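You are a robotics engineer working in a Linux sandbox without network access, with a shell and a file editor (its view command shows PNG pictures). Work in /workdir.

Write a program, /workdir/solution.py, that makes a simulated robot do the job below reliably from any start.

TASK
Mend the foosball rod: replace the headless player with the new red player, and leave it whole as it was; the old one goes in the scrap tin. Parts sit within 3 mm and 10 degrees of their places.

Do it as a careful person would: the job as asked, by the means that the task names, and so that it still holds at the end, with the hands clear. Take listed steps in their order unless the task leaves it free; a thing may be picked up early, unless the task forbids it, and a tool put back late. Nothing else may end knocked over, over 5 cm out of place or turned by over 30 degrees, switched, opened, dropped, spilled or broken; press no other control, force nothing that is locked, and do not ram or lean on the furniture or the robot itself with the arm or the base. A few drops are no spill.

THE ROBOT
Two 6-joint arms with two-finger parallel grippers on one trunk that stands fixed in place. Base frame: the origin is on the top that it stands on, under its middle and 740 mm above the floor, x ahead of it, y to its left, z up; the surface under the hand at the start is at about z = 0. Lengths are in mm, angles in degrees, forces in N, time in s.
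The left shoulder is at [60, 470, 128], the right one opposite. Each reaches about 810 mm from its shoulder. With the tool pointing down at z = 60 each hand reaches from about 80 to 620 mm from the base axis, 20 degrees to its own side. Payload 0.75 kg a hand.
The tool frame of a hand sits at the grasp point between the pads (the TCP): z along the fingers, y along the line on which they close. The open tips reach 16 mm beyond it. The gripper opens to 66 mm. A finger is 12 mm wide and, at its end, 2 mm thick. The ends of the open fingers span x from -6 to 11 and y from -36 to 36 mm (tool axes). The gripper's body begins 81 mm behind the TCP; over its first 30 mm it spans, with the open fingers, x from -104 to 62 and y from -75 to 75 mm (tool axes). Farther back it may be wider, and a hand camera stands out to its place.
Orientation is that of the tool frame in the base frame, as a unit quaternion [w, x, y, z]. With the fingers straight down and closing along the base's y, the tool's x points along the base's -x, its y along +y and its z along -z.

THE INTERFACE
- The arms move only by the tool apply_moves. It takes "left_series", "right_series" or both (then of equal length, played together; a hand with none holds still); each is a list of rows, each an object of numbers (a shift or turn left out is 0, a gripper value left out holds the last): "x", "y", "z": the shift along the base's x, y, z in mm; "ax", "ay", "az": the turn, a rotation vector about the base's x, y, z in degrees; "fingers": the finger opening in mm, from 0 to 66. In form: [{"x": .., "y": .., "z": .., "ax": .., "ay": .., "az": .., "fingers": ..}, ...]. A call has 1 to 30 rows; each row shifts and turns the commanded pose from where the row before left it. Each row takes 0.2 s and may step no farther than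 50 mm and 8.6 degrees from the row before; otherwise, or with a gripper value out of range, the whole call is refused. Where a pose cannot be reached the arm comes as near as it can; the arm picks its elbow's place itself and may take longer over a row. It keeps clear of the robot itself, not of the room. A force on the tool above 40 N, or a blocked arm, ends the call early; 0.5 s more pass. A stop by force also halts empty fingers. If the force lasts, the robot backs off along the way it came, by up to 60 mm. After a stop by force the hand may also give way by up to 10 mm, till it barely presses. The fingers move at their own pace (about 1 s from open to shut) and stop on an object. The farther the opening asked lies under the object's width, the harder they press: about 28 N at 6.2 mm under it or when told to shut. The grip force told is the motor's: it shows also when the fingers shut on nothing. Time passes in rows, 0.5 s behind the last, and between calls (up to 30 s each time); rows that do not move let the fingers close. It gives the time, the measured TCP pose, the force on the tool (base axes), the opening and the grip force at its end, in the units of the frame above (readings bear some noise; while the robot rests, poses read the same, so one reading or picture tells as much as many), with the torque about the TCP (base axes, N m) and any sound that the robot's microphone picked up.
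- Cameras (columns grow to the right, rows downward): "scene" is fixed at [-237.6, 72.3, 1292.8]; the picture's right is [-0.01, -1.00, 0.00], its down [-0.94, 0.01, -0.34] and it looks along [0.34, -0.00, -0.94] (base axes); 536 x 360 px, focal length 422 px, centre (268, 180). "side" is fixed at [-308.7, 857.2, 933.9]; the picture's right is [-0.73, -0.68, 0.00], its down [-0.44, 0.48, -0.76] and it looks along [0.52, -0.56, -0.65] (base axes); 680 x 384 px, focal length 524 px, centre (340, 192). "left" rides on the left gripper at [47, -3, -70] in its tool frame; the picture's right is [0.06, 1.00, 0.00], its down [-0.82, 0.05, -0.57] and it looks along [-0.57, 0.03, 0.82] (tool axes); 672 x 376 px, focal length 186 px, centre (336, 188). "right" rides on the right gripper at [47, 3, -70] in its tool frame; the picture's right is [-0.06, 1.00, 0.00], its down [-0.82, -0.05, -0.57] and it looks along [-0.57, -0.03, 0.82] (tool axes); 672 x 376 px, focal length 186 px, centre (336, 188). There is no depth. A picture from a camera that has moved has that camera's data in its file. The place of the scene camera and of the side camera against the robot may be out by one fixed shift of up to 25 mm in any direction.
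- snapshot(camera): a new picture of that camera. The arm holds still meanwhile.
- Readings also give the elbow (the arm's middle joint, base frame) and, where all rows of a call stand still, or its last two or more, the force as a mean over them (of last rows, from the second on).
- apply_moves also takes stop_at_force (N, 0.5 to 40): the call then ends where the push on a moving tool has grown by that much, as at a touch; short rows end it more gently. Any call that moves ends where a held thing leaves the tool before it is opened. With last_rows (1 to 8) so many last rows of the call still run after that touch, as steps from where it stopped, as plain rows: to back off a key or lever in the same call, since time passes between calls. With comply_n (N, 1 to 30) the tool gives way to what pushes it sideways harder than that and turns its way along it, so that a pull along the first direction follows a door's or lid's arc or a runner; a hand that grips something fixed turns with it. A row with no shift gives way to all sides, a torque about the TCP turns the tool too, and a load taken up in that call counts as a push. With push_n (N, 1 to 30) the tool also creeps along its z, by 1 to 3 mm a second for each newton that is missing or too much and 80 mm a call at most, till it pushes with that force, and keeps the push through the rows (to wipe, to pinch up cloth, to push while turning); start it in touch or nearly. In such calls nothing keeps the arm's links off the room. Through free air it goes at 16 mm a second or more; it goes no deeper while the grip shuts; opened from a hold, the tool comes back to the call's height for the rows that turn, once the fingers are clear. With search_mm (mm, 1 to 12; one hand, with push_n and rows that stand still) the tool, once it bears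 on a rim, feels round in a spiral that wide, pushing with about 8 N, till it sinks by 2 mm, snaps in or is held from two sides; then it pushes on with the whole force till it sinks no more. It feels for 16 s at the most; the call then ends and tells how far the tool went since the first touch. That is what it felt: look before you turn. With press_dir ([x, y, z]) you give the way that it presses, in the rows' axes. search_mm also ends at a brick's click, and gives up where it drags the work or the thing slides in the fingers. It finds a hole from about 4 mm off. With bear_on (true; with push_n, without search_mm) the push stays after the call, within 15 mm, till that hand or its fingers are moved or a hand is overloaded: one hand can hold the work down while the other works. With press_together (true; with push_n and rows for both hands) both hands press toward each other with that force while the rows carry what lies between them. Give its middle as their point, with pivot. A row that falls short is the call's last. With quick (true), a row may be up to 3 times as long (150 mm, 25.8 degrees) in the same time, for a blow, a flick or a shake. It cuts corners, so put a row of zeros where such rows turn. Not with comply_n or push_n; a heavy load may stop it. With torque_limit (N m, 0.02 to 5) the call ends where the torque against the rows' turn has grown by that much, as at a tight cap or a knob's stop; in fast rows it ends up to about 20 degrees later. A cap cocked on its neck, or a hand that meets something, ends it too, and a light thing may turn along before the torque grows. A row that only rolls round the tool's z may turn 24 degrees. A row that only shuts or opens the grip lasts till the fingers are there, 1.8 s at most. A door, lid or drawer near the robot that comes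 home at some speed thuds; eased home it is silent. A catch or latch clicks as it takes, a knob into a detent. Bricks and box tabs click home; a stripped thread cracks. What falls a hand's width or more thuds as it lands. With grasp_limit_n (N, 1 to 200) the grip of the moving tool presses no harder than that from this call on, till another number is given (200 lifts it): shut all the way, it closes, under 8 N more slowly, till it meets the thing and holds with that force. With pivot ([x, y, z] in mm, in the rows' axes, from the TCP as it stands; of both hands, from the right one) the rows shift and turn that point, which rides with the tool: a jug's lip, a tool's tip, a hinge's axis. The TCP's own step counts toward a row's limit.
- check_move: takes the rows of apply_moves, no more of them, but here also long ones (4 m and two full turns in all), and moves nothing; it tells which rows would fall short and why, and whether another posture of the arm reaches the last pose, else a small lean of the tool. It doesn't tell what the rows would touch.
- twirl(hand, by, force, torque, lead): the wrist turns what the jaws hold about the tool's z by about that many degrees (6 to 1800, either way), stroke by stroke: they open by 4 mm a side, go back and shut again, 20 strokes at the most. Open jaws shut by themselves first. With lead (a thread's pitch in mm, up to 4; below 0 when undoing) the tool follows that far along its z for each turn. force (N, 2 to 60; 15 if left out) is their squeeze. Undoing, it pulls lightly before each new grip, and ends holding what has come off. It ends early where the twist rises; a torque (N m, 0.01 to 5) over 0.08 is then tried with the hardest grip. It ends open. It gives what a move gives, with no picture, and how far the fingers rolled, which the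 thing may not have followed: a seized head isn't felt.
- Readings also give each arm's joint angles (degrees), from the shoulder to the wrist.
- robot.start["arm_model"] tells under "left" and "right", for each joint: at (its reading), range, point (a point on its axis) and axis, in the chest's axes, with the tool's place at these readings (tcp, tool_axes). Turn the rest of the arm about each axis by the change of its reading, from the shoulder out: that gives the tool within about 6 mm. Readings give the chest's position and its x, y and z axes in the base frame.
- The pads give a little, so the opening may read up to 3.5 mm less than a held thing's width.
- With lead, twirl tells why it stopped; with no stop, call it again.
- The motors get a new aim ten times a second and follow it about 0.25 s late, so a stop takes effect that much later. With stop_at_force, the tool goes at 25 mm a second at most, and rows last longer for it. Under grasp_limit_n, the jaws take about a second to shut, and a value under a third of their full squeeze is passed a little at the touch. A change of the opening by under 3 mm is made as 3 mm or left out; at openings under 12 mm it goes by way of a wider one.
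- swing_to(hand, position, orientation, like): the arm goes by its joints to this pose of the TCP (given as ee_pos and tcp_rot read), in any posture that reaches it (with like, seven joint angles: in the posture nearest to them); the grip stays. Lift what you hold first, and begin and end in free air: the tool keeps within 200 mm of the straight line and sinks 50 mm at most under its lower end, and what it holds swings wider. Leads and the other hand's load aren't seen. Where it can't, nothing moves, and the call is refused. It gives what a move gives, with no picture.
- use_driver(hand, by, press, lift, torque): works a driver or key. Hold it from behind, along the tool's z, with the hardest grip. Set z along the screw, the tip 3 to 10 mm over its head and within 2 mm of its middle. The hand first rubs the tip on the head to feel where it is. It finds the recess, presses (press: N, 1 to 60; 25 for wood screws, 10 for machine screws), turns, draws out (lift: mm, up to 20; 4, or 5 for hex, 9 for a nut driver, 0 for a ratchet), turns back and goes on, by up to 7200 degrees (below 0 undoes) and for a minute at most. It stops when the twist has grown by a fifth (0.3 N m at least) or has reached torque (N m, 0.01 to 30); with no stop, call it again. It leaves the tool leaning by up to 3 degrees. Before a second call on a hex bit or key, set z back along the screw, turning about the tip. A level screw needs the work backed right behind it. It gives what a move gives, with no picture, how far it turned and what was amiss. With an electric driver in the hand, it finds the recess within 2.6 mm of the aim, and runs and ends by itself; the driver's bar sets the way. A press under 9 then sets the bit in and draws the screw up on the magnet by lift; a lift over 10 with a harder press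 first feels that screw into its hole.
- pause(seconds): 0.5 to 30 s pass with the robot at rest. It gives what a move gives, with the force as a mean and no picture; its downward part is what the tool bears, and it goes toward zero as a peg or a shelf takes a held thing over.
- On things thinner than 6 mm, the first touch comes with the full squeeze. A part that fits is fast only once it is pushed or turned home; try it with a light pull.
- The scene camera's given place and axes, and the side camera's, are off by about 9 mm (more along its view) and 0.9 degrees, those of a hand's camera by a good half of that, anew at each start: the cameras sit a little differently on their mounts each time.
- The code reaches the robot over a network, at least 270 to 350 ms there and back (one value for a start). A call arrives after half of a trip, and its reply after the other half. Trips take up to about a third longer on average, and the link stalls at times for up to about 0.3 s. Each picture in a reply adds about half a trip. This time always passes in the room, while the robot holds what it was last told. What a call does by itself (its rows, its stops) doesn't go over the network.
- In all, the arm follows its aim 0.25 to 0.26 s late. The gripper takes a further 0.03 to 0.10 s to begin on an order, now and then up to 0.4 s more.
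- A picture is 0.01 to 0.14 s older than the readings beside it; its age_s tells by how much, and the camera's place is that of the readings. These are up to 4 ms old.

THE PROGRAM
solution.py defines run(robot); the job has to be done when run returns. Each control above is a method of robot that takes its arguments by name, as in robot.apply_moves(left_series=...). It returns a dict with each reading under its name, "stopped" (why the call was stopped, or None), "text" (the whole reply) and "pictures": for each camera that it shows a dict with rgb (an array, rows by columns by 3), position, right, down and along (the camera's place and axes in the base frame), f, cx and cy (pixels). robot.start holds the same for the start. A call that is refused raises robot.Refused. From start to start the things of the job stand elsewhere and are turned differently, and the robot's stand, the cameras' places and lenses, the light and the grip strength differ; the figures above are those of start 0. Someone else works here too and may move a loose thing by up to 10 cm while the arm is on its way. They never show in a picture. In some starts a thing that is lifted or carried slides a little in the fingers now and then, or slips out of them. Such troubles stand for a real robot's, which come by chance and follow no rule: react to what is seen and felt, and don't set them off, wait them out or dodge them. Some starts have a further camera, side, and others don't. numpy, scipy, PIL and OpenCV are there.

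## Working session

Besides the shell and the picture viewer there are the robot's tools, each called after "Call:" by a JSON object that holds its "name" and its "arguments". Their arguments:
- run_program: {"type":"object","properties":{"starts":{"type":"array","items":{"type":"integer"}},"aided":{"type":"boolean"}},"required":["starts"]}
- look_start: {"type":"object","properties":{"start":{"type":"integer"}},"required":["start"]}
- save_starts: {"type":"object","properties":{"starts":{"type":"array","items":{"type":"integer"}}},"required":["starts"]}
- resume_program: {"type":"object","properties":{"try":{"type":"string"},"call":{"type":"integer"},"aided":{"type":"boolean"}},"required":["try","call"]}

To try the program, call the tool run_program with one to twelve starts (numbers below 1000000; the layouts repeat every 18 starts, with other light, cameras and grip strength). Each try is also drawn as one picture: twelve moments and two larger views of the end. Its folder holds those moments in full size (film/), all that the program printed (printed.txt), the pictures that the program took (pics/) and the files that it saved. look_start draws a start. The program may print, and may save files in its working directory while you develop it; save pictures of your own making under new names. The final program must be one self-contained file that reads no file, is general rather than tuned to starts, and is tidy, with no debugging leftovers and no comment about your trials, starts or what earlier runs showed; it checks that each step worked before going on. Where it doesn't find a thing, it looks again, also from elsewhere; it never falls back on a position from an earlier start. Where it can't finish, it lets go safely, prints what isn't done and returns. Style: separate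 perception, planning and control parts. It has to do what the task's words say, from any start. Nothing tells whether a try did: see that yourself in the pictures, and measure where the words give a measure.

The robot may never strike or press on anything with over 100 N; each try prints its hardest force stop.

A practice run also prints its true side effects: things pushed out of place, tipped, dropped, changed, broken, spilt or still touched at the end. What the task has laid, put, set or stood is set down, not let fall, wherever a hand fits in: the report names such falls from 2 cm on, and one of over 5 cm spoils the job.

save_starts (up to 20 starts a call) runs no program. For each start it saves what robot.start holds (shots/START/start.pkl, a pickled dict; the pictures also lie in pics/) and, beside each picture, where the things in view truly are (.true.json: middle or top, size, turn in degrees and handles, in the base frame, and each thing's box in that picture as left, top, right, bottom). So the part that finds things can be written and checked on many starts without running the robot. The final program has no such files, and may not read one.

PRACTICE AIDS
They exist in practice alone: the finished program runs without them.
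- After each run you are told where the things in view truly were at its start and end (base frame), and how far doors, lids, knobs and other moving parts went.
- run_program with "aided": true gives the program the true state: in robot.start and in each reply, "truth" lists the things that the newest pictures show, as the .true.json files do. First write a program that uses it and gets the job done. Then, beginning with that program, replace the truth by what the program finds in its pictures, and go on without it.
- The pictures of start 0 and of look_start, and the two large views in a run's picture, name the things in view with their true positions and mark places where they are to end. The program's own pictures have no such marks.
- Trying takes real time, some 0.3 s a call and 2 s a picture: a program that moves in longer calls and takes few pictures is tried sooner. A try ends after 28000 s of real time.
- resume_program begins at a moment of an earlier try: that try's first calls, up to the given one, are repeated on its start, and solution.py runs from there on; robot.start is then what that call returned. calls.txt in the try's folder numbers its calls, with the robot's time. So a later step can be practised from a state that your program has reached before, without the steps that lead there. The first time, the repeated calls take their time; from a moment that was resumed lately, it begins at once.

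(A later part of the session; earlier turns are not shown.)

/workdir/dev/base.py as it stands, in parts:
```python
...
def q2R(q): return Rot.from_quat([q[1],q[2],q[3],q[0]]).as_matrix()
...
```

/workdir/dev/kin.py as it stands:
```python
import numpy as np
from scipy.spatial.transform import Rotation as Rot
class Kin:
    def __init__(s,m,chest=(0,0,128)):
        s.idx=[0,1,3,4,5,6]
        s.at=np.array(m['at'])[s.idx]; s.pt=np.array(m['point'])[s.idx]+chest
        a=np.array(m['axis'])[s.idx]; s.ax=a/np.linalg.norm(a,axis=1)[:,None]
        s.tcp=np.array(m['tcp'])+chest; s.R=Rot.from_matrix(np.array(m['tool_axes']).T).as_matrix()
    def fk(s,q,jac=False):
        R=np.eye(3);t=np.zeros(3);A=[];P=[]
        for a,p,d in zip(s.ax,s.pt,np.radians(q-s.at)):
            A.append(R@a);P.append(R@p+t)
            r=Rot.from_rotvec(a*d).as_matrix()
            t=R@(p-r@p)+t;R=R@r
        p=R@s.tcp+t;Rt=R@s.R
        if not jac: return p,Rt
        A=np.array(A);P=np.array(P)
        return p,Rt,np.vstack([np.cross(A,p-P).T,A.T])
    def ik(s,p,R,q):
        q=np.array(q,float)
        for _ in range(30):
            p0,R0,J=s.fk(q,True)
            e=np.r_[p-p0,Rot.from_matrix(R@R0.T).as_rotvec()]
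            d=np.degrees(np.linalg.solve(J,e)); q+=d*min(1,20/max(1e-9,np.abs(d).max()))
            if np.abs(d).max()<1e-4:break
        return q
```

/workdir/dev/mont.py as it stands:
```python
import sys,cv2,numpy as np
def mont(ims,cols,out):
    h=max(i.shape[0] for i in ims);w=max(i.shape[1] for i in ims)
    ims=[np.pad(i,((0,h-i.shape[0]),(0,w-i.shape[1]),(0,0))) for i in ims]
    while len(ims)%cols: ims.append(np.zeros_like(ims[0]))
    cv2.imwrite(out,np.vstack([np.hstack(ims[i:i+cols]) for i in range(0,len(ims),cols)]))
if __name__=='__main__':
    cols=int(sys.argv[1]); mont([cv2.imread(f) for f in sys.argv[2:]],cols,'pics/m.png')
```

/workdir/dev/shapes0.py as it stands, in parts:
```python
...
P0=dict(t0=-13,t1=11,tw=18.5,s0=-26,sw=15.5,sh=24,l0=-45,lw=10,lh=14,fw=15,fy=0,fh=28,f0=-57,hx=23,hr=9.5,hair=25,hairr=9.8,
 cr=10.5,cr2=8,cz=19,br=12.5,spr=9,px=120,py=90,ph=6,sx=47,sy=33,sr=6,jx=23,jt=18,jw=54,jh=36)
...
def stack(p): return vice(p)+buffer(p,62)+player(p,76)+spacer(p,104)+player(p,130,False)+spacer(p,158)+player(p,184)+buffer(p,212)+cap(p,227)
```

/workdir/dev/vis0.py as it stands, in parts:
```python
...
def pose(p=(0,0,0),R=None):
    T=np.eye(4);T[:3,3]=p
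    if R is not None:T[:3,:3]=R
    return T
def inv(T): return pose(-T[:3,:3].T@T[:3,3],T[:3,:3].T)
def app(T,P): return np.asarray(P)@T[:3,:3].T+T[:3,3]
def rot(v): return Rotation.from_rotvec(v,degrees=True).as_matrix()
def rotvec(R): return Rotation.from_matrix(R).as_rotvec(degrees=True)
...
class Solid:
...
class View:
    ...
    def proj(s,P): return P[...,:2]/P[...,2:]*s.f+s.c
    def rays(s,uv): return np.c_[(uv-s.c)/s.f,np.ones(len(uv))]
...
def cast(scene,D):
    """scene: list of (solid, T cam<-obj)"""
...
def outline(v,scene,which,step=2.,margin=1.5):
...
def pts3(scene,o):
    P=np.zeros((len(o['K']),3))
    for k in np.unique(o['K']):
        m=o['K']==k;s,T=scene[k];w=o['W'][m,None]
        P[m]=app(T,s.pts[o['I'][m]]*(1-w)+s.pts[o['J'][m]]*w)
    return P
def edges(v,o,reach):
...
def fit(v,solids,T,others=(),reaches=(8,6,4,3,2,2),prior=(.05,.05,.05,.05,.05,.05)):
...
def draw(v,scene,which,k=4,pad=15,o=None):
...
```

View /workdir/pics/m.png

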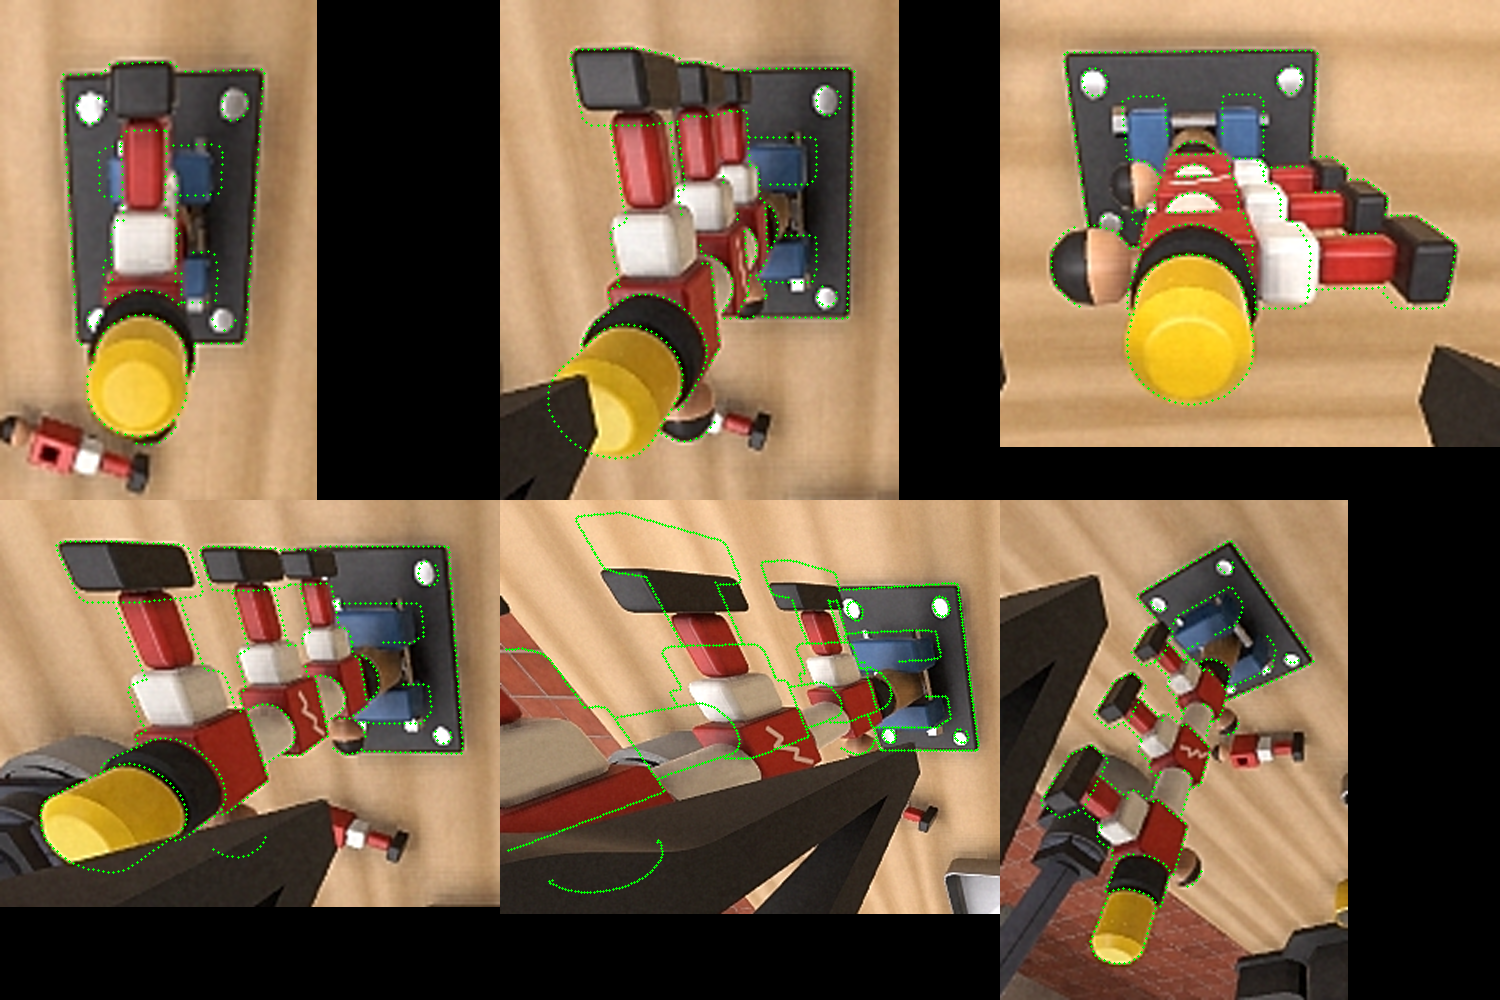

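```bash
cd /workdir; cat > dev/calib.py <<'E'
import sys,pickle;sys.path.insert(0,'dev')
from vis0 import *
from scipy.optimize import least_squares
def calibrate(build,p,keys,views,Ts,rounds=4,reach=(4,3,2,2),others=None,verbose=True):
    p=dict(p)
    for rnd in range(rounds):
        S=build(p);O=[]
        for i,v in enumerate(views):
            Ts[i],q,o=fit(v,S,Ts[i],others=others[i] if others else (),reaches=reach if rnd<rounds-1 else reach[-2:]);O.append((o,q))
        if verbose:print('quality',np.round([q for o,q in O],2))
        # wider edge search for the shape update
        Hs=np.zeros((len(keys),)*2);bs=np.zeros(len(keys))
        SS=[build({**p,k:p[k]+.05}) for k in keys]
        for v,T,(o,q) in zip(views,Ts,O):
            if q<.35:continue
            sc=[(s,T) for s in S];o=outline(v,sc+list(others[views.index(v)] if others else ()),range(len(S)))
            rc=max(2,5-rnd);off,w=edges(v,o,rc);Q=pts3(sc,o);u0=(v.proj(Q)*o['N']).sum(1)
            P=app(inv(T),Q);g=np.c_[o['N'],-(o['N']*Q[:,:2]).sum(1)/Q[:,2]]*v.f/Q[:,2:]@T[:3,:3]
            Jp=np.c_[g,np.radians(np.cross(P,g))]
            Js=np.array([((v.proj(pts3([(s,T) for s in S2],o))*o['N']).sum(1)-u0)/.05 for S2 in SS]).T
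            w=w/(1+(off/(rc/3))**2)
            A_=Jp.T@(Jp*w[:,None]);B=Jp.T@(Js*w[:,None])
            Hs+=Js.T@(Js*w[:,None])-B.T@np.linalg.solve(A_,B);bs+=Js.T@(w*off)-B.T@np.linalg.solve(A_,Jp.T@(w*off))
        d=np.linalg.solve(Hs+np.eye(len(keys))*1.,bs)
        for k,x in zip(keys,d):p[k]=round(float(p[k]+x),2)
    return p,Ts
E
cat > dev/t2.py <<'E'
import sys,pickle;sys.path.insert(0,'dev')
from shapes0 import *
from calib import *
from mont import mont
np.set_printoptions(precision=2,suppress=True,linewidth=200)
p={**P0,'l0':-47.5,'jw':46,'jh':33}
views=[];Ts=[];meta=[]
for run,c in(('003_start2',[240,100,0]),('003_start10',[140,100,0])):
    log=pickle.load(open(f'runs/{run}/log.pkl','rb'))
    P=[(t,r['pictures']['left']) for t,r in log[1:] if r.get('pictures')]
    W=pose(c,rot([0,0,-90]));S=stack(p);E=np.eye(4)
    for i in range(4,24):
        v=View(P[i][1]);T=inv(v.T@E)@W
        T,q,o=fit(v,S,T,reaches=(14,12,10,8,6,4,3,2,2))
        if q>.45:E=inv(v.T)@W@inv(T)
        views.append(v);Ts.append(T)
p,Ts=calibrate(stack,p,[k for k in p],views,Ts,rounds=7)
print(p)
pickle.dump((p,Ts),open('dev/cal1.pkl','wb'))
S=stack(p)
mont([draw(views[i],[(s,Ts[i]) for s in S],range(len(S)),None) for i in (3,7,12,13,30,37)],3,'pics/m.png')
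E
time python3 dev/t2.py | tail -4
```

```text
 0.82]
quality [0.92 0.93 0.94 0.85 0.87 0.94 0.92 0.92 0.17 0.93 0.9  0.83 0.67 0.41 0.73 0.74 0.79 0.85 0.88 0.86 0.9  0.93 0.96 0.87 0.83 0.95 0.9  0.92 0.89 0.91 0.87 0.86 0.68 0.32 0.56 0.65 0.8  0.72 0.88
 0.82]
{'t0': -14.01, 't1': 10.78, 'tw': 18.58, 's0': -28.06, 'sw': 14.75, 'sh': 19.95, 'l0': -47.3, 'lw': 9.7, 'lh': 10.88, 'fw': 13.51, 'fy': 0.02, 'fh': 27.6, 'f0': -56.98, 'hx': 22.76, 'hr': 9.12, 'hair': 25.93, 'hairr': 9.39, 'cr': 10.33, 'cr2': 7.56, 'cz': 18.57, 'br': 12.33, 'spr': 9.11, 'px': 119.16, 'py': 89.02, 'ph': 7.35, 'sx': 47.24, 'sy': 32.0, 'sr': 6.14, 'jx': 20.31, 'jt': 18.56, 'jw': 43.36, 'jh': 39.57}
real	0m38.709s
user	0m39.519s
sys	0m0.436s
```

View /workdir/pics/m.png

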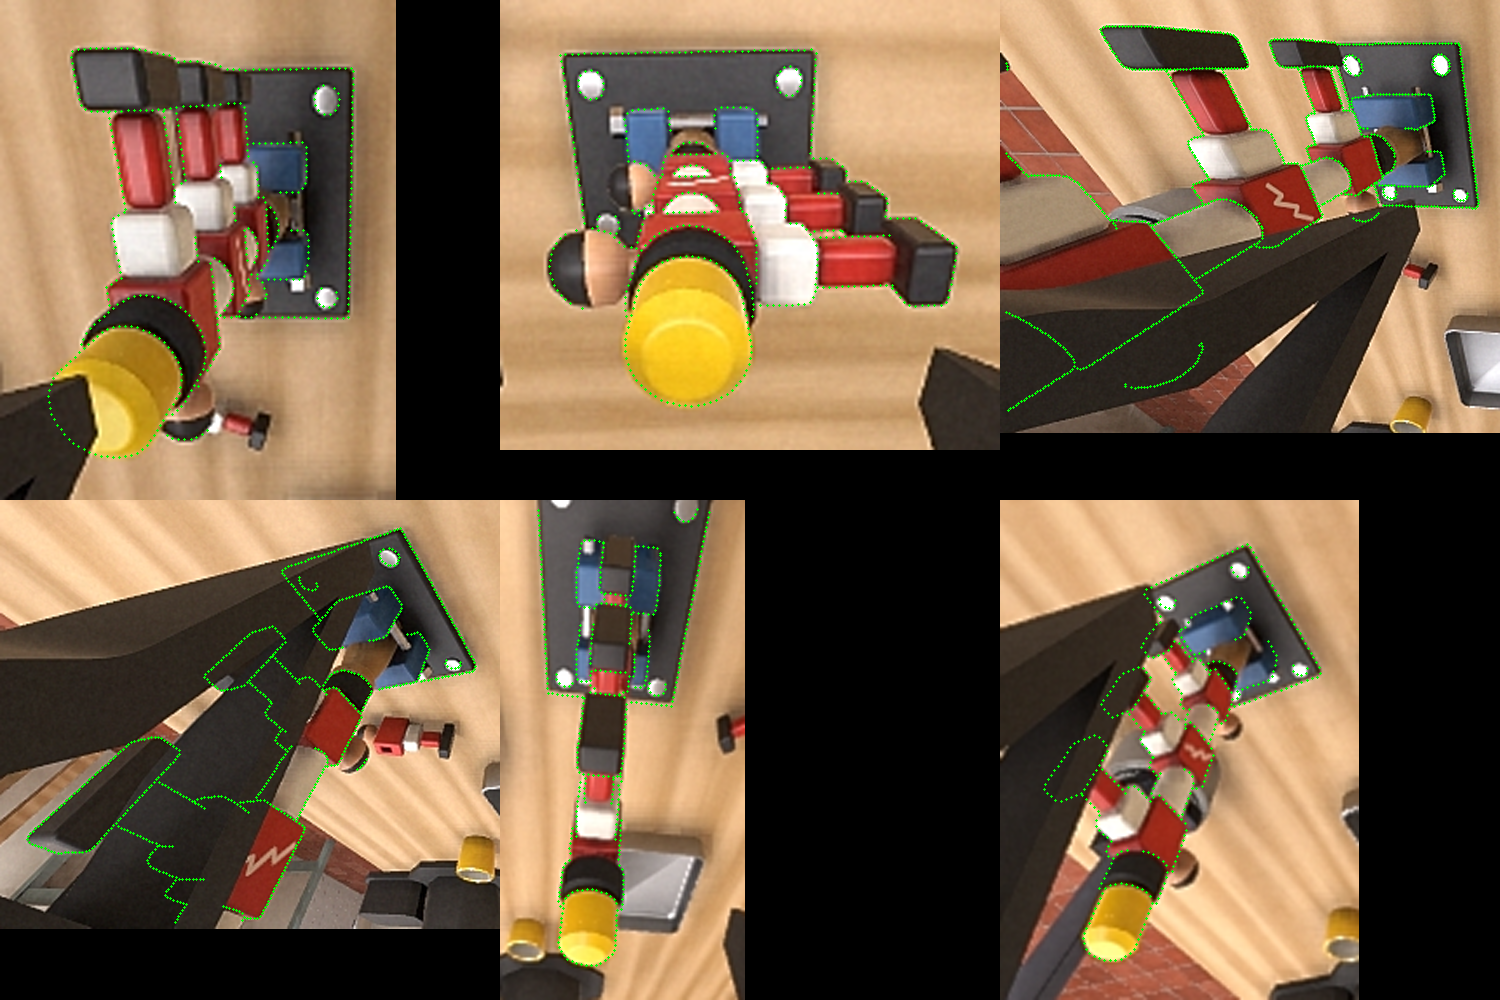

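```bash
cd /workdir; cat > dev/fing.py <<'E'
from vis0 import *
F0=dict(xn=6,xf=-6,tt=2,xo=10,yo=32,xfb=-16,yi=1.5,xnb=14)
def fingers(p,gap=66):
    S=[]
    for s in(-1,1):
        g=gap/2
        P=np.array([[p['xn'],0,16],[p['xn'],p['tt'],16],[p['xf'],0,16],[p['xf'],p['tt'],16],
           [p['xo'],p['yo'],-25],[p['xfb'],p['yi'],-45],[p['xnb'],p['yi'],-45],[-8,p['yo'],-25],[0,35,-45]],float)
        P[:,1]=s*(P[:,1]+g);S.append(Solid(P,'finger'))
        B=np.array([[x,s*(g+y),z] for x,y,z in[(14,20,-15),(14,50,-22),(22,50,-40),(22,6,-35),(-17,4,-42),(-17,50,-30),(-10,20,-15),(-25,4,-70),(-25,60,-70),(25,60,-60),(25,5,-60)]],float)
        S.append(Solid(B,'finger',False))
    return S
MOUNT=pose([47.1,-2.85,-69.6],Rotation.from_matrix(np.c_[[.0607,.9982,0],[-.8197,.0488,-.5708],[-.5697,.0347,.8211]]).as_matrix())
E
cat > dev/t3.py <<'E'
import sys,pickle;sys.path.insert(0,'dev')
from fing import *
from base import q2R
from mont import mont
np.set_printoptions(precision=2,suppress=True,linewidth=200)
log=pickle.load(open('runs/003_start2/log.pkl','rb'))
Ms=[];r0=None
for t,r in log[1:]:
    if r.get('pictures'):
        Ms.append(inv(pose(r0['left_ee_pos'],q2R(r0['left_tcp_rot'])))@View(r['pictures']['left']).T)
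    else:r0=r
print(np.mean(Ms,0).round(4).tolist(),np.std(Ms,0)[:3,3])
ims=[]
S=fingers(F0)
for s in (0,2,5,7):
    d=pickle.load(open(f'shots/{s}/start.pkl','rb'));v=View(d['pictures']['left'])
    T,q,o=fit(v,S,inv(MOUNT),reaches=(25,20,14,10,6,4,3),prior=(.05,.05,.05,30,30,30))
    print(s,q,inv(T)[:3,3])
    sc=[(x,T) for x in S];uv=np.stack(np.meshgrid(np.arange(0,672,6.),np.arange(0,376,6.)),-1).reshape(-1,2)
    who,_=cast(sc,v.rays(uv));im=((v.rgb[:,:,::-1]/255)**.6*255).astype(np.uint8).copy()
    for u in uv[who>=0]:im[int(u[1]),int(u[0])]=(0,0,255)
    for u in o['UV']:cv2.circle(im,tuple(map(int,u.round())),1,(0,255,0),-1)
    ims.append(im)
mont(ims,2,'pics/m.png')
E
python3 dev/t3.py
```

```text
[[0.0595, -0.8165, -0.5743, 47.4212], [0.9982, 0.0487, 0.0342, -2.8231], [0.0, -0.5753, 0.8179, -69.6738], [0.0, 0.0, 0.0, 1.0]] [0.41 0.35 0.66]
0 0.46517559736808634 [ 47.49  -5.59 -68.24]
2 0.6388888888888888 [ 44.1   -0.26 -64.69]
5 0.8046511627906977 [ 49.95  -0.61 -80.39]
7 0.5062761506276151 [ 42.57   1.47 -75.73]
```

View /workdir/pics/m.png

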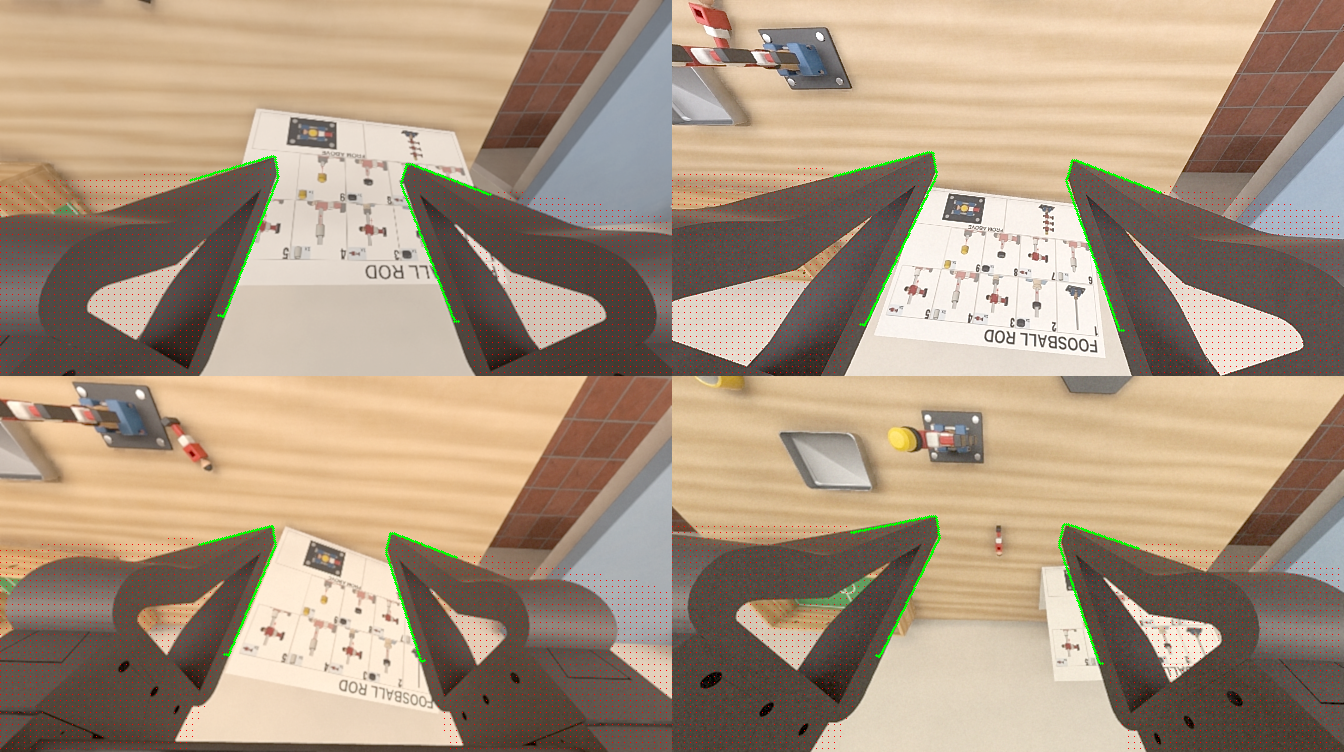

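```bash
cd /workdir; sed -i 's/^MOUNT=.*/MOUNT=pose([47.2,-2.85,-69.6],Rotation.from_matrix([[0.0595,-0.8165,-0.5743],[0.9982,0.0487,0.0342],[0.0,-0.5753,0.8179]]).as_matrix())/' dev/fing.py
cat > dev/t4.py <<'E'
import sys,pickle;sys.path.insert(0,'dev')
from fing import *
from mont import mont
from scipy.optimize import least_squares
np.set_printoptions(precision=2,suppress=True,linewidth=200)
views=[View(pickle.load(open(f'shots/{s}/start.pkl','rb'))['pictures']['left']) for s in range(18)]
p=dict(F0);keys=['xn','tt','xo','xfb','yi']
Ts=[fit(v,fingers(p),inv(MOUNT),reaches=(25,20,14,10,6,4,3),prior=(.05,.05,.05,30,30,30))[0] for v in views]
for rnd in range(4):
    S=fingers(p);O=[]
    for v,T in zip(views,Ts):
        sc=[(s,T) for s in S];o=outline(v,sc,range(4));off,w=edges(v,o,4 if rnd<2 else 2)
        o['goal']=(o['UV']*o['N']).sum(1)+off;o['w']=w;O.append(o)
    def unpack(x):
        q={**p,**dict(zip(keys,x[:5]))};q['xf']=-q['xn']
        return q,[inv(pose(y[:3],rot(y[3:])@MOUNT[:3,:3])) for y in x[5:].reshape(-1,6)]
    def res(x):
        q,TT=unpack(x);S=fingers(q)
        return np.concatenate([np.sqrt(o['w'])*((v.proj(pts3([(s,T) for s in S],o))*o['N']).sum(1)-o['goal']) for v,T,o in zip(views,TT,O)]+[x[5:].reshape(-1,6)[:,3:].ravel()*1.0])
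    x0=np.r_[[p[k] for k in keys],np.concatenate([np.r_[inv(T)[:3,3],rotvec(inv(T)[:3,:3]@MOUNT[:3,:3].T)] for T in Ts])]
    r=least_squares(res,x0,loss='soft_l1',f_scale=.5,max_nfev=8);p,Ts=unpack(r.x)
    print({k:round(float(v),2) for k,v in p.items()},np.median(np.abs(r.fun)))
X=r.x[5:].reshape(-1,6);print(X);print(X.mean(0),X.std(0))
S=fingers(p)
mont([draw(views[i],[(s,Ts[i]) for s in S],range(4),3)[:260] for i in (2,7)],1,'pics/m.png')
E
time python3 dev/t4.py
```

```text
{'xn': 4.94, 'xf': -4.94, 'tt': 1.58, 'xo': 9.58, 'yo': 32.0, 'xfb': -28.04, 'yi': 7.03, 'xnb': 14.0} 0.13508006640259396
{'xn': 4.91, 'xf': -4.91, 'tt': 1.53, 'xo': 9.74, 'yo': 32.0, 'xfb': -31.02, 'yi': 8.57, 'xnb': 14.0} 0.11870995494814451
{'xn': 4.89, 'xf': -4.89, 'tt': 1.59, 'xo': 9.79, 'yo': 32.0, 'xfb': -33.0, 'yi': 9.62, 'xnb': 14.0} 0.09625945284162185
{'xn': 4.9, 'xf': -4.9, 'tt': 1.61, 'xo': 9.73, 'yo': 32.0, 'xfb': -33.81, 'yi': 9.98, 'xnb': 14.0} 0.09611172651625566
[[ 48.24  -6.44 -66.48  -0.95  -1.09   0.44]
 [ 51.32  -6.13 -69.95  -1.08  -0.66  -0.42]
 [ 43.89  -0.32 -63.35   0.05  -0.53  -0.12]
 [ 50.12  -8.55 -70.08  -1.13  -1.35  -0.31]
 [ 40.55  -3.72 -65.76  -0.49   0.09  -0.66]
 [ 51.34  -1.4  -79.57  -0.32  -1.2   -0.3 ]
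 [ 41.44  -8.17 -76.59  -0.96  -0.4   -1.  ]
 [ 42.16   0.45 -74.83   0.04  -0.29  -0.86]
 [ 51.89   0.02 -76.38  -0.21  -0.48  -0.77]
 [ 49.85  -6.11 -70.71  -0.92  -1.23  -0.01]
 [ 55.82   2.19 -77.3   -0.28  -1.29  -0.15]
 [ 46.7   -1.69 -65.41  -0.59  -0.76  -0.19]
 [ 34.78  -6.68 -66.96  -1.25   0.2   -0.4 ]
 [ 45.41  -0.11 -67.68  -0.06  -0.1   -0.35]
 [ 48.19  -0.64 -67.03  -0.19  -0.7    0.12]
 [ 43.85  -1.11 -68.73  -0.71  -0.33  -0.15]
 [ 44.83  -3.38 -67.42  -0.45  -0.47  -0.62]
 [ 47.44  -3.41 -70.93  -0.21  -0.65  -0.34]]
[ 46.55  -3.07 -70.29  -0.54  -0.62  -0.34] [4.88 3.16 4.59 0.41 0.45 0.35]
real	0m12.538s
user	0m17.168s
sys	0m0.265s
```

View /workdir/pics/m.png

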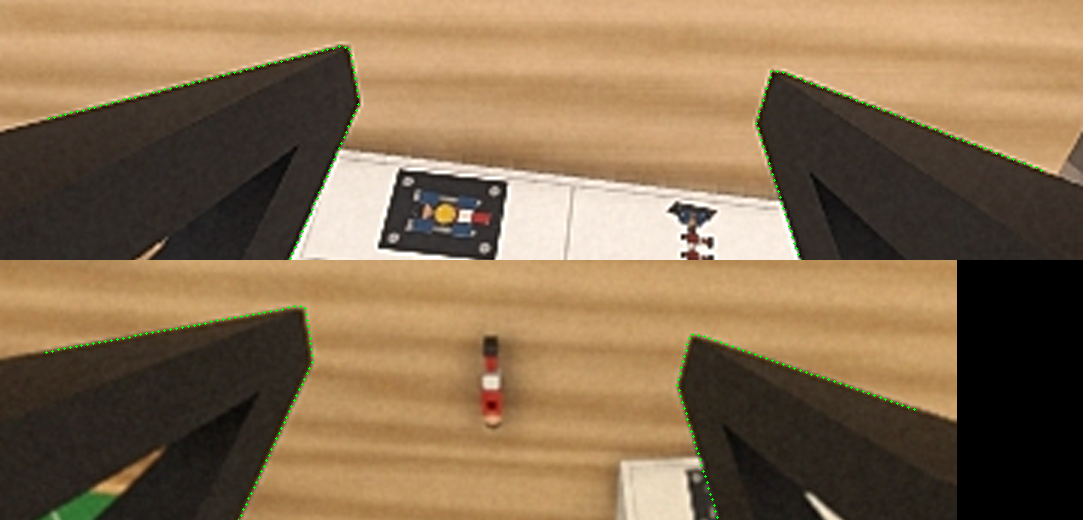

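```bash
cd /workdir; cat > dev/t4.py <<'E'
import sys,pickle;sys.path.insert(0,'dev')
from fing import *
from mont import mont
from scipy.optimize import least_squares
np.set_printoptions(precision=2,suppress=True,linewidth=200)
views=[(s,66,View(pickle.load(open(f'shots/{s}/start.pkl','rb'))['pictures']['left'])) for s in range(18)]
for s in(2,10):
    log=pickle.load(open(f'runs/003_start{s}/log.pkl','rb'))
    for t,r in log[1:]:
        if r.get('pictures'):
            if t in('f66','f40','f20'):views.append((s,g,View(r['pictures']['left'])));print(g)
        else:g=r['left_finger_gap']
p=dict(F0,xn=4.9,xf=-4.9,tt=1.6,xo=9.7,xfb=-20,yi=3.5);keys=['xn','tt','xo','xfb','yi','yo']
Ts=[fit(v,fingers(p),inv(MOUNT),reaches=(25,20,14,10,6,4,3),prior=(.05,.05,.05,30,30,30))[0] for s,g,v in views[:18]]
n=len(keys)
for rnd in range(5):
    O=[]
    for s,g,v in views:
        sc=[(x,Ts[s]) for x in fingers(p,g)];o=outline(v,sc,range(4));off,w=edges(v,o,6 if rnd<2 else 2)
        o['goal']=(o['UV']*o['N']).sum(1)+off;o['w']=w*(1 if g>60 else 4);O.append(o)
    def unpack(x):
        q={**p,**dict(zip(keys,x[:n]))};q['xf']=-q['xn']
        return q,[inv(pose(y[:3],rot(y[3:])@MOUNT[:3,:3])) for y in x[n:].reshape(-1,6)]
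    def res(x):
        q,TT=unpack(x);SS={g:fingers(q,g) for g in set(g for s,g,v in views)}
        return np.concatenate([np.sqrt(o['w'])*((v.proj(pts3([(x,TT[s]) for x in SS[g]],o))*o['N']).sum(1)-o['goal']) for (s,g,v),o in zip(views,O)]+[x[n:].reshape(-1,6)[:,3:].ravel()*1.0])
    x0=np.r_[[p[k] for k in keys],np.concatenate([np.r_[inv(T)[:3,3],rotvec(inv(T)[:3,:3]@MOUNT[:3,:3].T)] for T in Ts])]
    r=least_squares(res,x0,loss='soft_l1',f_scale=.5,max_nfev=8);p,Ts=unpack(r.x)
    print({k:round(float(v),2) for k,v in p.items()},np.median(np.abs(r.fun)))
X=r.x[n:].reshape(-1,6);print(X[[2,10]]);print(X.mean(0),X.std(0))
print([round(float(np.median(np.abs((v.proj(pts3([(x,Ts[s]) for x in fingers(p,g)],o))*o['N']).sum(1)-o['goal']))),2) for (s,g,v),o in zip(views,O)])
pickle.dump((p,Ts),open('dev/cal2.pkl','wb'))
E
time python3 dev/t4.py
```

```text
66.0
40.0
20.0
66.0
40.1
19.9
{'xn': 4.69, 'xf': -4.69, 'tt': 1.65, 'xo': 10.6, 'yo': 27.92, 'xfb': -24.7, 'yi': 5.3, 'xnb': 14.0} 0.23350624181210833
{'xn': 4.78, 'xf': -4.78, 'tt': 1.66, 'xo': 10.78, 'yo': 27.27, 'xfb': -26.1, 'yi': 5.99, 'xnb': 14.0} 0.1550032632293039
{'xn': 4.93, 'xf': -4.93, 'tt': 1.5, 'xo': 14.0, 'yo': 17.97, 'xfb': -26.32, 'yi': 5.99, 'xnb': 14.0} 0.11102409751957865
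{'xn': 4.94, 'xf': -4.94, 'tt': 1.51, 'xo': 13.42, 'yo': 19.36, 'xfb': -26.6, 'yi': 6.04, 'xnb': 14.0} 0.10054815443231746
{'xn': 4.95, 'xf': -4.95, 'tt': 1.51, 'xo': 13.24, 'yo': 19.56, 'xfb': -26.83, 'yi': 6.06, 'xnb': 14.0} 0.09584869957109277
[[ 43.34  -0.23 -63.94   0.1   -0.09  -0.12]
 [ 53.53   1.79 -78.84  -0.49   0.13  -0.22]]
[ 45.63  -2.57 -70.75  -0.28  -0.02  -0.27] [4.18 2.64 4.7  0.22 0.27 0.35]
[0.11, 0.09, 0.12, 0.1, 0.08, 0.11, 0.1, 0.09, 0.1, 0.09, 0.09, 0.08, 0.09, 0.09, 0.08, 0.08, 0.08, 0.08, 0.13, 0.12, 0.16, 0.1, 0.14, 0.13]
real	0m17.499s
user	0m22.602s
sys	0m0.422s
```

```bash
cd /workdir; cat > dev/t5.py <<'E'
import sys,pickle;sys.path.insert(0,'dev')
from shapes0 import *
from fing import *
from kin import Kin
from base import q2R
np.set_printoptions(precision=1,suppress=True,linewidth=200)
p,_=pickle.load(open('dev/cal1.pkl','rb'));pf,Tf=pickle.load(open('dev/cal2.pkl','rb'))
S=stack(p);out={}
for s,c in((2,[240,100,0]),(10,[140,100,0])):
    log=pickle.load(open(f'runs/003_start{s}/log.pkl','rb'))
    W=pose(c,rot([0,0,-90]));M=inv(Tf[s]);oth=[(x,Tf[s]) for x in fingers(pf)];E=np.eye(4);out[s]=[];n=0
    for t,r in log[1:]:
        if not r.get('pictures'):r0=r;t0=t;continue
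        if t[0]=='f':continue
        v=View(r['pictures']['left']);read=v.T@inv(MOUNT)
        if t=='s' and n==20:E=out[s][6]['E']
        T,q,o=fit(v,S,inv(E@read@M)@W,oth,reaches=(14,12,10,8,6,4,3,2,2) if t=='v' else (8,5,3,2,2))
        true=W@inv(T)@inv(M)
        if q>.6:E=true@inv(read)
        out[s].append(dict(E=E,true=true,read=read,q=np.array(r0['left_joint angles']),qual=q,tag=t0,rd=pose(r0['left_ee_pos'],q2R(r0['left_tcp_rot']))));n+=1
        if s==2 or t=='v':print(t0[:5],round(q,2),'read',read[:3,3].round(),'dp',true[:3,3]-read[:3,3],'dr',rotvec(true[:3,:3]@read[:3,:3].T),'cam-vs-reading',read[:3,3]-r0['left_ee_pos'])
pickle.dump(out,open('dev/cal3.pkl','wb'))
E
time python3 dev/t5.py
```

```text
v 0.92 read [238. 100. 325.] dp [ 2.7  9.5 -1.5] dr [ 1.1  2.6 -4.6] cam-vs-reading [-0.4 -0.2  0.3]
v 0.93 read [241.  94. 266.] dp [ 2.7  9.9 -0.8] dr [ 1.   2.9 -4.3] cam-vs-reading [-0.3  0.6 -0.3]
v 0.95 read [239. 134. 269.] dp [ 1.8  9.5 -0.9] dr [ 0.9  2.9 -4.4] cam-vs-reading [-0.1  1.  -0.5]
v 0.88 read [279.  97. 277.] dp [ 2.3  9.9 -1. ] dr [ 0.8  2.8 -4.2] cam-vs-reading [ 0.6 -0.8  0.4]
v 0.91 read [201.  96. 268.] dp [ 2.8 10.6 -1. ] dr [ 1.3  2.6 -4.4] cam-vs-reading [-0.7  0.8  0.2]
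v 0.94 read [237.  69. 278.] dp [ 2.9 10.2 -1.6] dr [ 1.3  2.6 -4.4] cam-vs-reading [ 0.6 -0.9  0.2]
v 0.94 read [241.  95. 266.] dp [ 0.   9.5 -0.3] dr [ 0.9  2.8 -4.4] cam-vs-reading [0.1 0.3 0.2]
v 0.92 read [241.  96. 268.] dp [-0.9  7.2  0.1] dr [ 0.9  2.7 -4.3] cam-vs-reading [-0.1  0.2  0.2]
v 0.92 read [241.  97. 267.] dp [ 4.7  9.2 -0.6] dr [ 1.1  2.8 -4.1] cam-vs-reading [0.3 0.3 0.2]
v 0.93 read [241. 126. 270.] dp [ 1.5  8.3 -2.4] dr [ 0.8  1.8 -4.3] cam-vs-reading [ 0.   0.5 -0.3]
v 0.9 read [242. 157. 281.] dp [ 1.2  5.6 -2.7] dr [ 0.4  0.7 -4.2] cam-vs-reading [ 0.1  0.7 -0. ]
v 0.87 read [340. 100. 276.] dp [ 2.1 10.3  0.1] dr [ 0.5  2.7 -4.1] cam-vs-reading [ 1.4 -0.7  0.3]
v 0.82 read [347.  98. 180.] dp [2.2 9.4 1.4] dr [ 0.3  2.8 -3.9] cam-vs-reading [-0.3  0.5 -0.5]
v 0.77 read [356. 159. 114.] dp [4.  9.4 1.1] dr [ 0.1  3.  -3.5] cam-vs-reading [-0.   0.8 -0.2]
v 0.73 read [359. 161.  63.] dp [5.4 8.7 1.3] dr [ 0.4  2.4 -3.2] cam-vs-reading [ 0.4  0.6 -0.5]
v 0.74 read [376. 103.  57.] dp [7.4 7.2 0.5] dr [ 0.5  2.7 -3.1] cam-vs-reading [ 0.4 -0.2  0.2]
v 0.8 read [380. 100. 183.] dp [5.5 6.1 1.1] dr [ 0.4  2.6 -4.1] cam-vs-reading [0.4 0.3 4.5]
v 0.85 read [383. 195. 265.] dp [1.4 7.3 0.7] dr [-0.1  2.7 -4.1] cam-vs-reading [-0.   0.6  0.1]
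v 0.88 read [243. 227. 273.] dp [0.6 7.9 0.1] dr [ 0.6  3.  -4.1] cam-vs-reading [-1.3  0.4 -0.3]
v 0.86 read [240. 229. 196.] dp [0.6 8.2 0.7] dr [ 0.9  3.  -3.7] cam-vs-reading [-0.5  0.8 -1.4]
v 0.91 read [241. 100. 286.] dp [ 0.9  9.5 -0.8] dr [ 1.   2.6 -4.3] cam-vs-reading [-0.1 -0.9 -0.3]
s0 2 0.91 read [242.  99. 287.] dp [ 0.8  9.5 -0.9] dr [ 1.1  2.7 -4.3] cam-vs-reading [ 0.3 -0.3 -0.4]
s0 2 0.91 read [243. 100. 287.] dp [ 1.   9.5 -0.8] dr [ 1.   2.6 -4.4] cam-vs-reading [-0.2  0.3  0.1]
s0 2 0.9 read [245. 100. 288.] dp [ 0.9  9.4 -1.1] dr [ 1.   2.7 -4.3] cam-vs-reading [0.4 0.2 0.3]
s0 2 0.92 read [246. 100. 287.] dp [ 0.8  9.5 -1.1] dr [ 1.   2.6 -4.4] cam-vs-reading [-0.2  0.3  0.1]
s0 -2 0.92 read [247. 100. 288.] dp [ 0.8  9.6 -1. ] dr [ 1.   2.6 -4.4] cam-vs-reading [-0.2  0.2  0.1]
s0 -2 0.92 read [246. 100. 287.] dp [ 0.7  9.4 -0.9] dr [ 1.1  2.7 -4.4] cam-vs-reading [ 0.   0.3 -0.2]
s0 -2 0.9 read [244.  99. 287.] dp [ 0.9  9.5 -0.8] dr [ 1.   2.6 -4.4] cam-vs-reading [-0.2  0.4  0.1]
s0 -2 0.91 read [242.  99. 285.] dp [ 0.7  9.8 -1.1] dr [ 1.   2.7 -4.3] cam-vs-reading [0.2 0.3 0.2]
s0 -2 0.92 read [240.  98. 282.] dp [ 0.7 10.  -0.8] dr [ 1.   2.7 -4.3] cam-vs-reading [ 0.1 -0.1  0.2]
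s0 -2 0.91 read [238.  98. 281.] dp [ 1.   9.6 -0.6] dr [ 1.   2.7 -4.2] cam-vs-reading [-0.3  0.3 -0. ]
s0 -2 0.93 read [236.  97. 281.] dp [ 0.9  9.6 -0.3] dr [ 1.   2.7 -4.2] cam-vs-reading [-0.1  0.3 -0. ]
s0 2 0.93 read [236.  97. 281.] dp [ 0.9  9.6 -0.4] dr [ 1.   2.7 -4.2] cam-vs-reading [-0.   0.3 -0. ]
s1 2 0.94 read [236.  98. 278.] dp [ 0.8  9.7 -0.4] dr [ 1.   2.7 -4.2] cam-vs-reading [ 0.1  0.5 -0.9]
s1 2 0.93 read [236.  99. 275.] dp [ 1.   9.7 -0.5] dr [ 1.   2.8 -4.2] cam-vs-reading [-0.2  0.3  0.1]
s1 2 0.93 read [237. 101. 275.] dp [ 0.7  9.8 -0.3] dr [ 0.9  2.8 -4.1] cam-vs-reading [0.  0.1 0. ]
s1 2 0.91 read [238. 103. 276.] dp [ 0.9  9.6 -0.6] dr [ 0.9  2.8 -4.2] cam-vs-reading [-0.2  0.5 -0. ]
s1 -2 0.91 read [238. 103. 276.] dp [ 0.8  9.5 -0.5] dr [ 1.   2.8 -4.1] cam-vs-reading [-0.1  0.3  0.2]
s1 -2 0.89 read [238. 103. 277.] dp [ 0.8  9.8 -0.6] dr [ 1.   2.8 -4.1] cam-vs-reading [-0.1 -0.1  0.6]
s1 -2 0.9 read [238. 102. 280.] dp [ 1.   9.7 -0.5] dr [ 1.   2.7 -4.2] cam-vs-reading [-0.3  0.3  0.4]
s1 -2 0.93 read [237. 100. 284.] dp [ 0.7  9.7 -0.5] dr [ 1.   2.7 -4.3] cam-vs-reading [0.  0.2 0.5]
s1 -2 0.94 read [236.  99. 286.] dp [ 0.7  9.6 -0.9] dr [ 1.   2.6 -4.2] cam-vs-reading [-0.   0.2  0.4]
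s1 -2 0.93 read [236.  97. 288.] dp [ 0.8  9.9 -0.7] dr [ 1.   2.6 -4.3] cam-vs-reading [0.2 0.2 0.2]
s1 -2 0.94 read [236.  95. 287.] dp [ 0.8  9.8 -0.4] dr [ 1.   2.6 -4.3] cam-vs-reading [ 0.2  0.2 -0.1]
s1 2 0.93 read [236.  95. 287.] dp [ 0.8  9.8 -0.6] dr [ 1.   2.6 -4.4] cam-vs-reading [ 0.2  0.2 -0.2]
s2 2 0.93 read [236.  96. 288.] dp [ 0.7  9.6 -0.6] dr [ 1.   2.6 -4.4] cam-vs-reading [0.2 0.5 0.3]
s2 2 0.92 read [235.  96. 289.] dp [ 1.   9.7 -0.4] dr [ 1.1  2.6 -4.3] cam-vs-reading [-0.3  0.1  0.1]
s2 2 0.93 read [235.  96. 294.] dp [ 1.1  9.7 -0.9] dr [ 1.1  2.6 -4.3] cam-vs-reading [-0.1  0.2  0.2]
s2 2 0.94 read [235.  96. 294.] dp [ 0.9  9.7 -0.6] dr [ 1.1  2.6 -4.3] cam-vs-reading [ 0.1  0.1 -0.1]
s2 -2 0.95 read [235.  96. 294.] dp [ 0.8  9.7 -0.7] dr [ 1.1  2.6 -4.3] cam-vs-reading [ 0.   0.1 -0.2]
s2 -2 0.93 read [235.  95. 291.] dp [ 0.8  9.5 -0.3] dr [ 1.1  2.6 -4.3] cam-vs-reading [-0.   0.2 -0.5]
s2 -2 0.94 read [236.  95. 289.] dp [ 0.7  9.7 -0.7] dr [ 1.1  2.6 -4.3] cam-vs-reading [ 0.2  0.2 -0.2]
s2 -2 0.93 read [236.  94. 287.] dp [ 1.1  9.8 -0.7] dr [ 1.1  2.6 -4.3] cam-vs-reading [-0.1  0.4 -0. ]
s2 -2 0.94 read [236.  94. 283.] dp [ 1.2  9.8 -0.7] dr [ 1.   2.6 -4.3] cam-vs-reading [-0.3  0.4 -0. ]
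s2 -2 0.94 read [236.  94. 282.] dp [ 1.1  9.7 -0.7] dr [ 1.   2.6 -4.3] cam-vs-reading [-0.2  0.4  0.2]
s2 -2 0.94 read [236.  93. 278.] dp [ 1.   9.9 -0.4] dr [ 1.   2.7 -4.3] cam-vs-reading [-0.2  0.1 -0. ]
s2 2 0.93 read [236.  94. 279.] dp [ 0.9  9.9 -0.4] dr [ 1.   2.7 -4.3] cam-vs-reading [-0.1  0.1  0.3]
v 0.91 read [140. 101. 324.] dp [2.8 7.3 2.6] dr [ 0.6 -0.1  1.7] cam-vs-reading [-0.1 -2.2 -2. ]
v 0.93 read [141.  94. 267.] dp [2.7 6.9 3.5] dr [ 0.6 -0.2  1.7] cam-vs-reading [ 0.1 -0.9 -2.6]
v 0.96 read [139. 134. 272.] dp [2.8 7.1 3.5] dr [ 0.7 -0.2  1.6] cam-vs-reading [ 0.4 -0.9 -2.7]
v 0.89 read [179.  99. 277.] dp [2.2 7.3 3.2] dr [ 0.7 -0.   1.9] cam-vs-reading [ 1.2 -1.8 -2.1]
v 0.86 read [101.  93. 266.] dp [3.2 7.2 4.1] dr [ 0.5 -0.3  1.4] cam-vs-reading [-0.4 -1.4 -2.2]
v 0.95 read [138.  69. 276.] dp [2.5 6.7 3.3] dr [ 0.7 -0.1  1.6] cam-vs-reading [ 0.4 -2.3 -2. ]
v 0.91 read [141.  95. 266.] dp [-0.7  5.7  4.5] dr [ 0.4 -0.3  1.5] cam-vs-reading [ 1.9 -0.9 -2.2]
v 0.93 read [142.  98. 267.] dp [-2.   2.2  4.5] dr [ 0.4 -0.4  1.6] cam-vs-reading [ 1.8 -0.1 -2. ]
v 0.9 read [139.  98. 272.] dp [6.2 6.2 3.6] dr [ 0.7 -0.1  1.9] cam-vs-reading [-0.7 -1.3 -1.8]
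v 0.91 read [138. 126. 271.] dp [2.9 7.2 1.3] dr [0.8 0.3 1.3] cam-vs-reading [ 0.2 -1.8 -1.4]
v 0.87 read [139. 157. 284.] dp [ 2.2  6.  -1. ] dr [1.1 0.8 1.3] cam-vs-reading [ 0.3 -1.5 -1.1]
v 0.86 read [236.  99. 277.] dp [1.2 8.1 3.1] dr [ 0.7 -0.1  2.1] cam-vs-reading [ 1.2 -1.9 -1.9]
v 0.81 read [246.  99. 192.] dp [1.6 7.1 4.3] dr [ 0.9 -0.2  1.8] cam-vs-reading [ 0.2 -1.1 -3.7]
v 0.81 read [257. 161. 118.] dp [2.8 7.5 5.4] dr [ 0.7 -0.7  1.4] cam-vs-reading [-0.2 -1.2 -2.8]
v 0.68 read [258. 161.  59.] dp [6.7 6.  4. ] dr [0.8 0.1 1.2] cam-vs-reading [-0.7 -1.4 -2.8]
v 0.66 read [277. 104.  57.] dp [7.9 2.2 4.1] dr [ 1.  -0.3  1.3] cam-vs-reading [-1.  -1.3 -1.6]
v 0.81 read [278. 100. 182.] dp [7.3 3.1 4.5] dr [ 1.2 -0.3  1.7] cam-vs-reading [-1.2 -0.4 -0.9]
v 0.84 read [280. 195. 268.] dp [2.5 6.9 3.3] dr [ 1.2 -0.1  2.1] cam-vs-reading [-0.6 -0.8 -1.8]
v 0.88 read [142. 225. 274.] dp [2.8 6.4 3.6] dr [ 1.  -0.2  1.7] cam-vs-reading [-1.3 -1.2 -2.3]
v 0.82 read [139. 225. 194.] dp [2.5 4.9 4.1] dr [ 1.5 -0.1  1.5] cam-vs-reading [ 0.2 -2.  -2.8]
real	0m15.816s
user	0m15.749s
sys	0m0.183s
```

```bash
cd /workdir; cat > dev/t6.py <<'E'
import sys,pickle;sys.path.insert(0,'dev')
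from vis0 import *
from fing import MOUNT
from kin import Kin
from base import q2R
from scipy.optimize import least_squares
np.set_printoptions(precision=2,suppress=True,linewidth=200)
out=pickle.load(open('dev/cal3.pkl','rb'))
for s,c in((2,[240,100,0]),(10,[140,100,0])):
    st=pickle.load(open(f'shots/{s}/start.pkl','rb'));K=Kin(st['arm_model']['left'])
    Mr=inv(pose(st['left_ee_pos'],q2R(st['left_tcp_rot'])))@View(st['pictures']['left']).T
    D=[]
    for o in out[s][:21]:
        read=o['read']@MOUNT@inv(Mr);q=K.ik(read[:3,3],read[:3,:3],o['q'][K.idx]);D.append((read,q,K.fk(q,True)[2],o['true']))
    W0=pose(c)
    def pred(x,read,q,J,mode):
        dq=x[:6].copy()
        if mode>0:
            dq+=x[15:21]*J[2]/400
        e=J@np.radians(dq)
        return pose(read[:3,3]+e[:3]+(x[21:24] if mode>1 else 0),rot(np.degrees(e[3:]))@read[:3,:3])@pose(x[6:9],rot(x[9:12]))
    for mode in(0,1,2):
        def res(x,sel=range(21)):
            W=W0@pose([x[12],x[13],0],rot([0,0,x[14]]))@inv(W0);r=[]
            for i in sel:
                read,q,J,true=D[i];A=pred(x,read,q,J,mode);B=W@true
                r.append(np.r_[(A[:3,3]-B[:3,3])/.4,rotvec(A[:3,:3]@B[:3,:3].T)/.15])
            return np.r_[np.ravel(r),x/np.r_[[2]*6,[4]*3,[1]*3,100,100,100,[1]*6,3,3,3]]
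        r=least_squares(res,np.zeros(24));R=r.fun[:126].reshape(-1,6)*np.r_[[.4]*3,[.15]*3]
        print(s,mode,r.x,'\n   rms',R.std(0),'max',np.abs(R).max(0))
        r=least_squares(res,np.zeros(24),args=([0,1,3,6,11,18],));R=res(r.x)[:126].reshape(-1,6)*np.r_[[.4]*3,[.15]*3]
        print('   few views: stand',r.x[12:15],'rms',np.sqrt((R**2).mean(0)),'max',np.abs(R).max(0))
E
time python3 dev/t6.py
```

```text
2 0 [  4.53  -0.12  -0.16   1.73   2.38  -3.84   3.41  -0.28   2.2    0.26   0.17   0.79 -41.56 -15.75  -5.35   0.     0.     0.     0.     0.     0.     0.     0.     0.  ] 
   rms [0.53 0.53 0.9  0.1  0.11 0.15] max [1.21 1.05 1.71 0.35 0.22 0.4 ]
   few views: stand [-9.7  -4.22 -0.88] rms [1.03 0.52 1.13 0.13 0.12 0.15] max [3.17 1.36 2.3  0.34 0.29 0.35]
2 1 [  4.13   0.93  -0.92   1.71   2.41  -3.83   3.42  -0.11   1.42   0.25   0.12   0.83 -37.83 -15.98  -4.96   0.     0.65  -0.53   0.86   0.32  -0.     0.     0.     0.  ] 
   rms [0.48 0.52 0.84 0.07 0.1  0.14] max [1.41 0.97 1.69 0.19 0.23 0.4 ]
   few views: stand [-8.77 -5.68 -0.89] rms [1.21 0.68 1.07 0.09 0.12 0.16] max [3.63 2.02 2.33 0.24 0.33 0.35]
2 2 [  3.98   0.96  -0.94   1.71   2.37  -3.78   3.45  -0.11   2.16   0.25   0.12   0.86 -36.79 -15.61  -4.79  -0.     0.66  -0.57   0.66   0.14  -0.     0.03   0.01   0.98] 
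   rms [0.5  0.5  0.84 0.07 0.1  0.14] max [1.46 0.95 1.67 0.19 0.23 0.4 ]
   few views: stand [-8.78 -5.74 -0.89] rms [1.22 0.65 1.07 0.09 0.12 0.16] max [3.66 1.78 2.33 0.24 0.33 0.35]
10 0 [ 0.1  -0.25 -0.22 -0.6   0.97  1.17  3.5  -0.15  1.3   0.44  0.2  -0.32 -2.58  1.67 -0.27  0.    0.    0.    0.    0.    0.    0.    0.    0.  ] 
   rms [0.47 0.62 0.63 0.21 0.18 0.19] max [1.17 1.69 1.56 0.7  0.67 0.39]
   few views: stand [-0.11  0.68 -0.03] rms [0.59 1.03 0.84 0.22 0.2  0.2 ] max [1.39 2.94 2.08 0.75 0.76 0.4 ]
10 1 [ 0.19  0.48 -0.9  -0.61  0.99  1.12  3.3  -0.05  0.91  0.44  0.17 -0.36 -2.58  0.2  -0.37  0.    0.49 -0.57  0.16  0.42 -0.    0.    0.    0.  ] 
   rms [0.5  0.59 0.63 0.17 0.18 0.19] max [1.16 1.47 1.57 0.57 0.68 0.39]
   few views: stand [-0.43 -1.   -0.09] rms [0.67 0.73 0.94 0.2  0.21 0.2 ] max [1.52 1.99 2.24 0.62 0.8  0.4 ]
10 2 [ 0.17  0.46 -0.87 -0.61  0.9   1.17  3.36 -0.02  2.98  0.45  0.16 -0.35 -2.38  0.14 -0.3  -0.    0.46 -0.64 -0.19 -0.16 -0.    0.    0.    2.57] 
   rms [0.51 0.57 0.62 0.17 0.18 0.19] max [1.28 1.64 1.53 0.59 0.67 0.39]
   few views: stand [-0.4  -0.95 -0.09] rms [0.67 0.75 0.93 0.2  0.21 0.2 ] max [1.52 2.1  2.24 0.62 0.8  0.4 ]
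real	0m6.796s
user	0m6.798s
sys	0m0.080s
```

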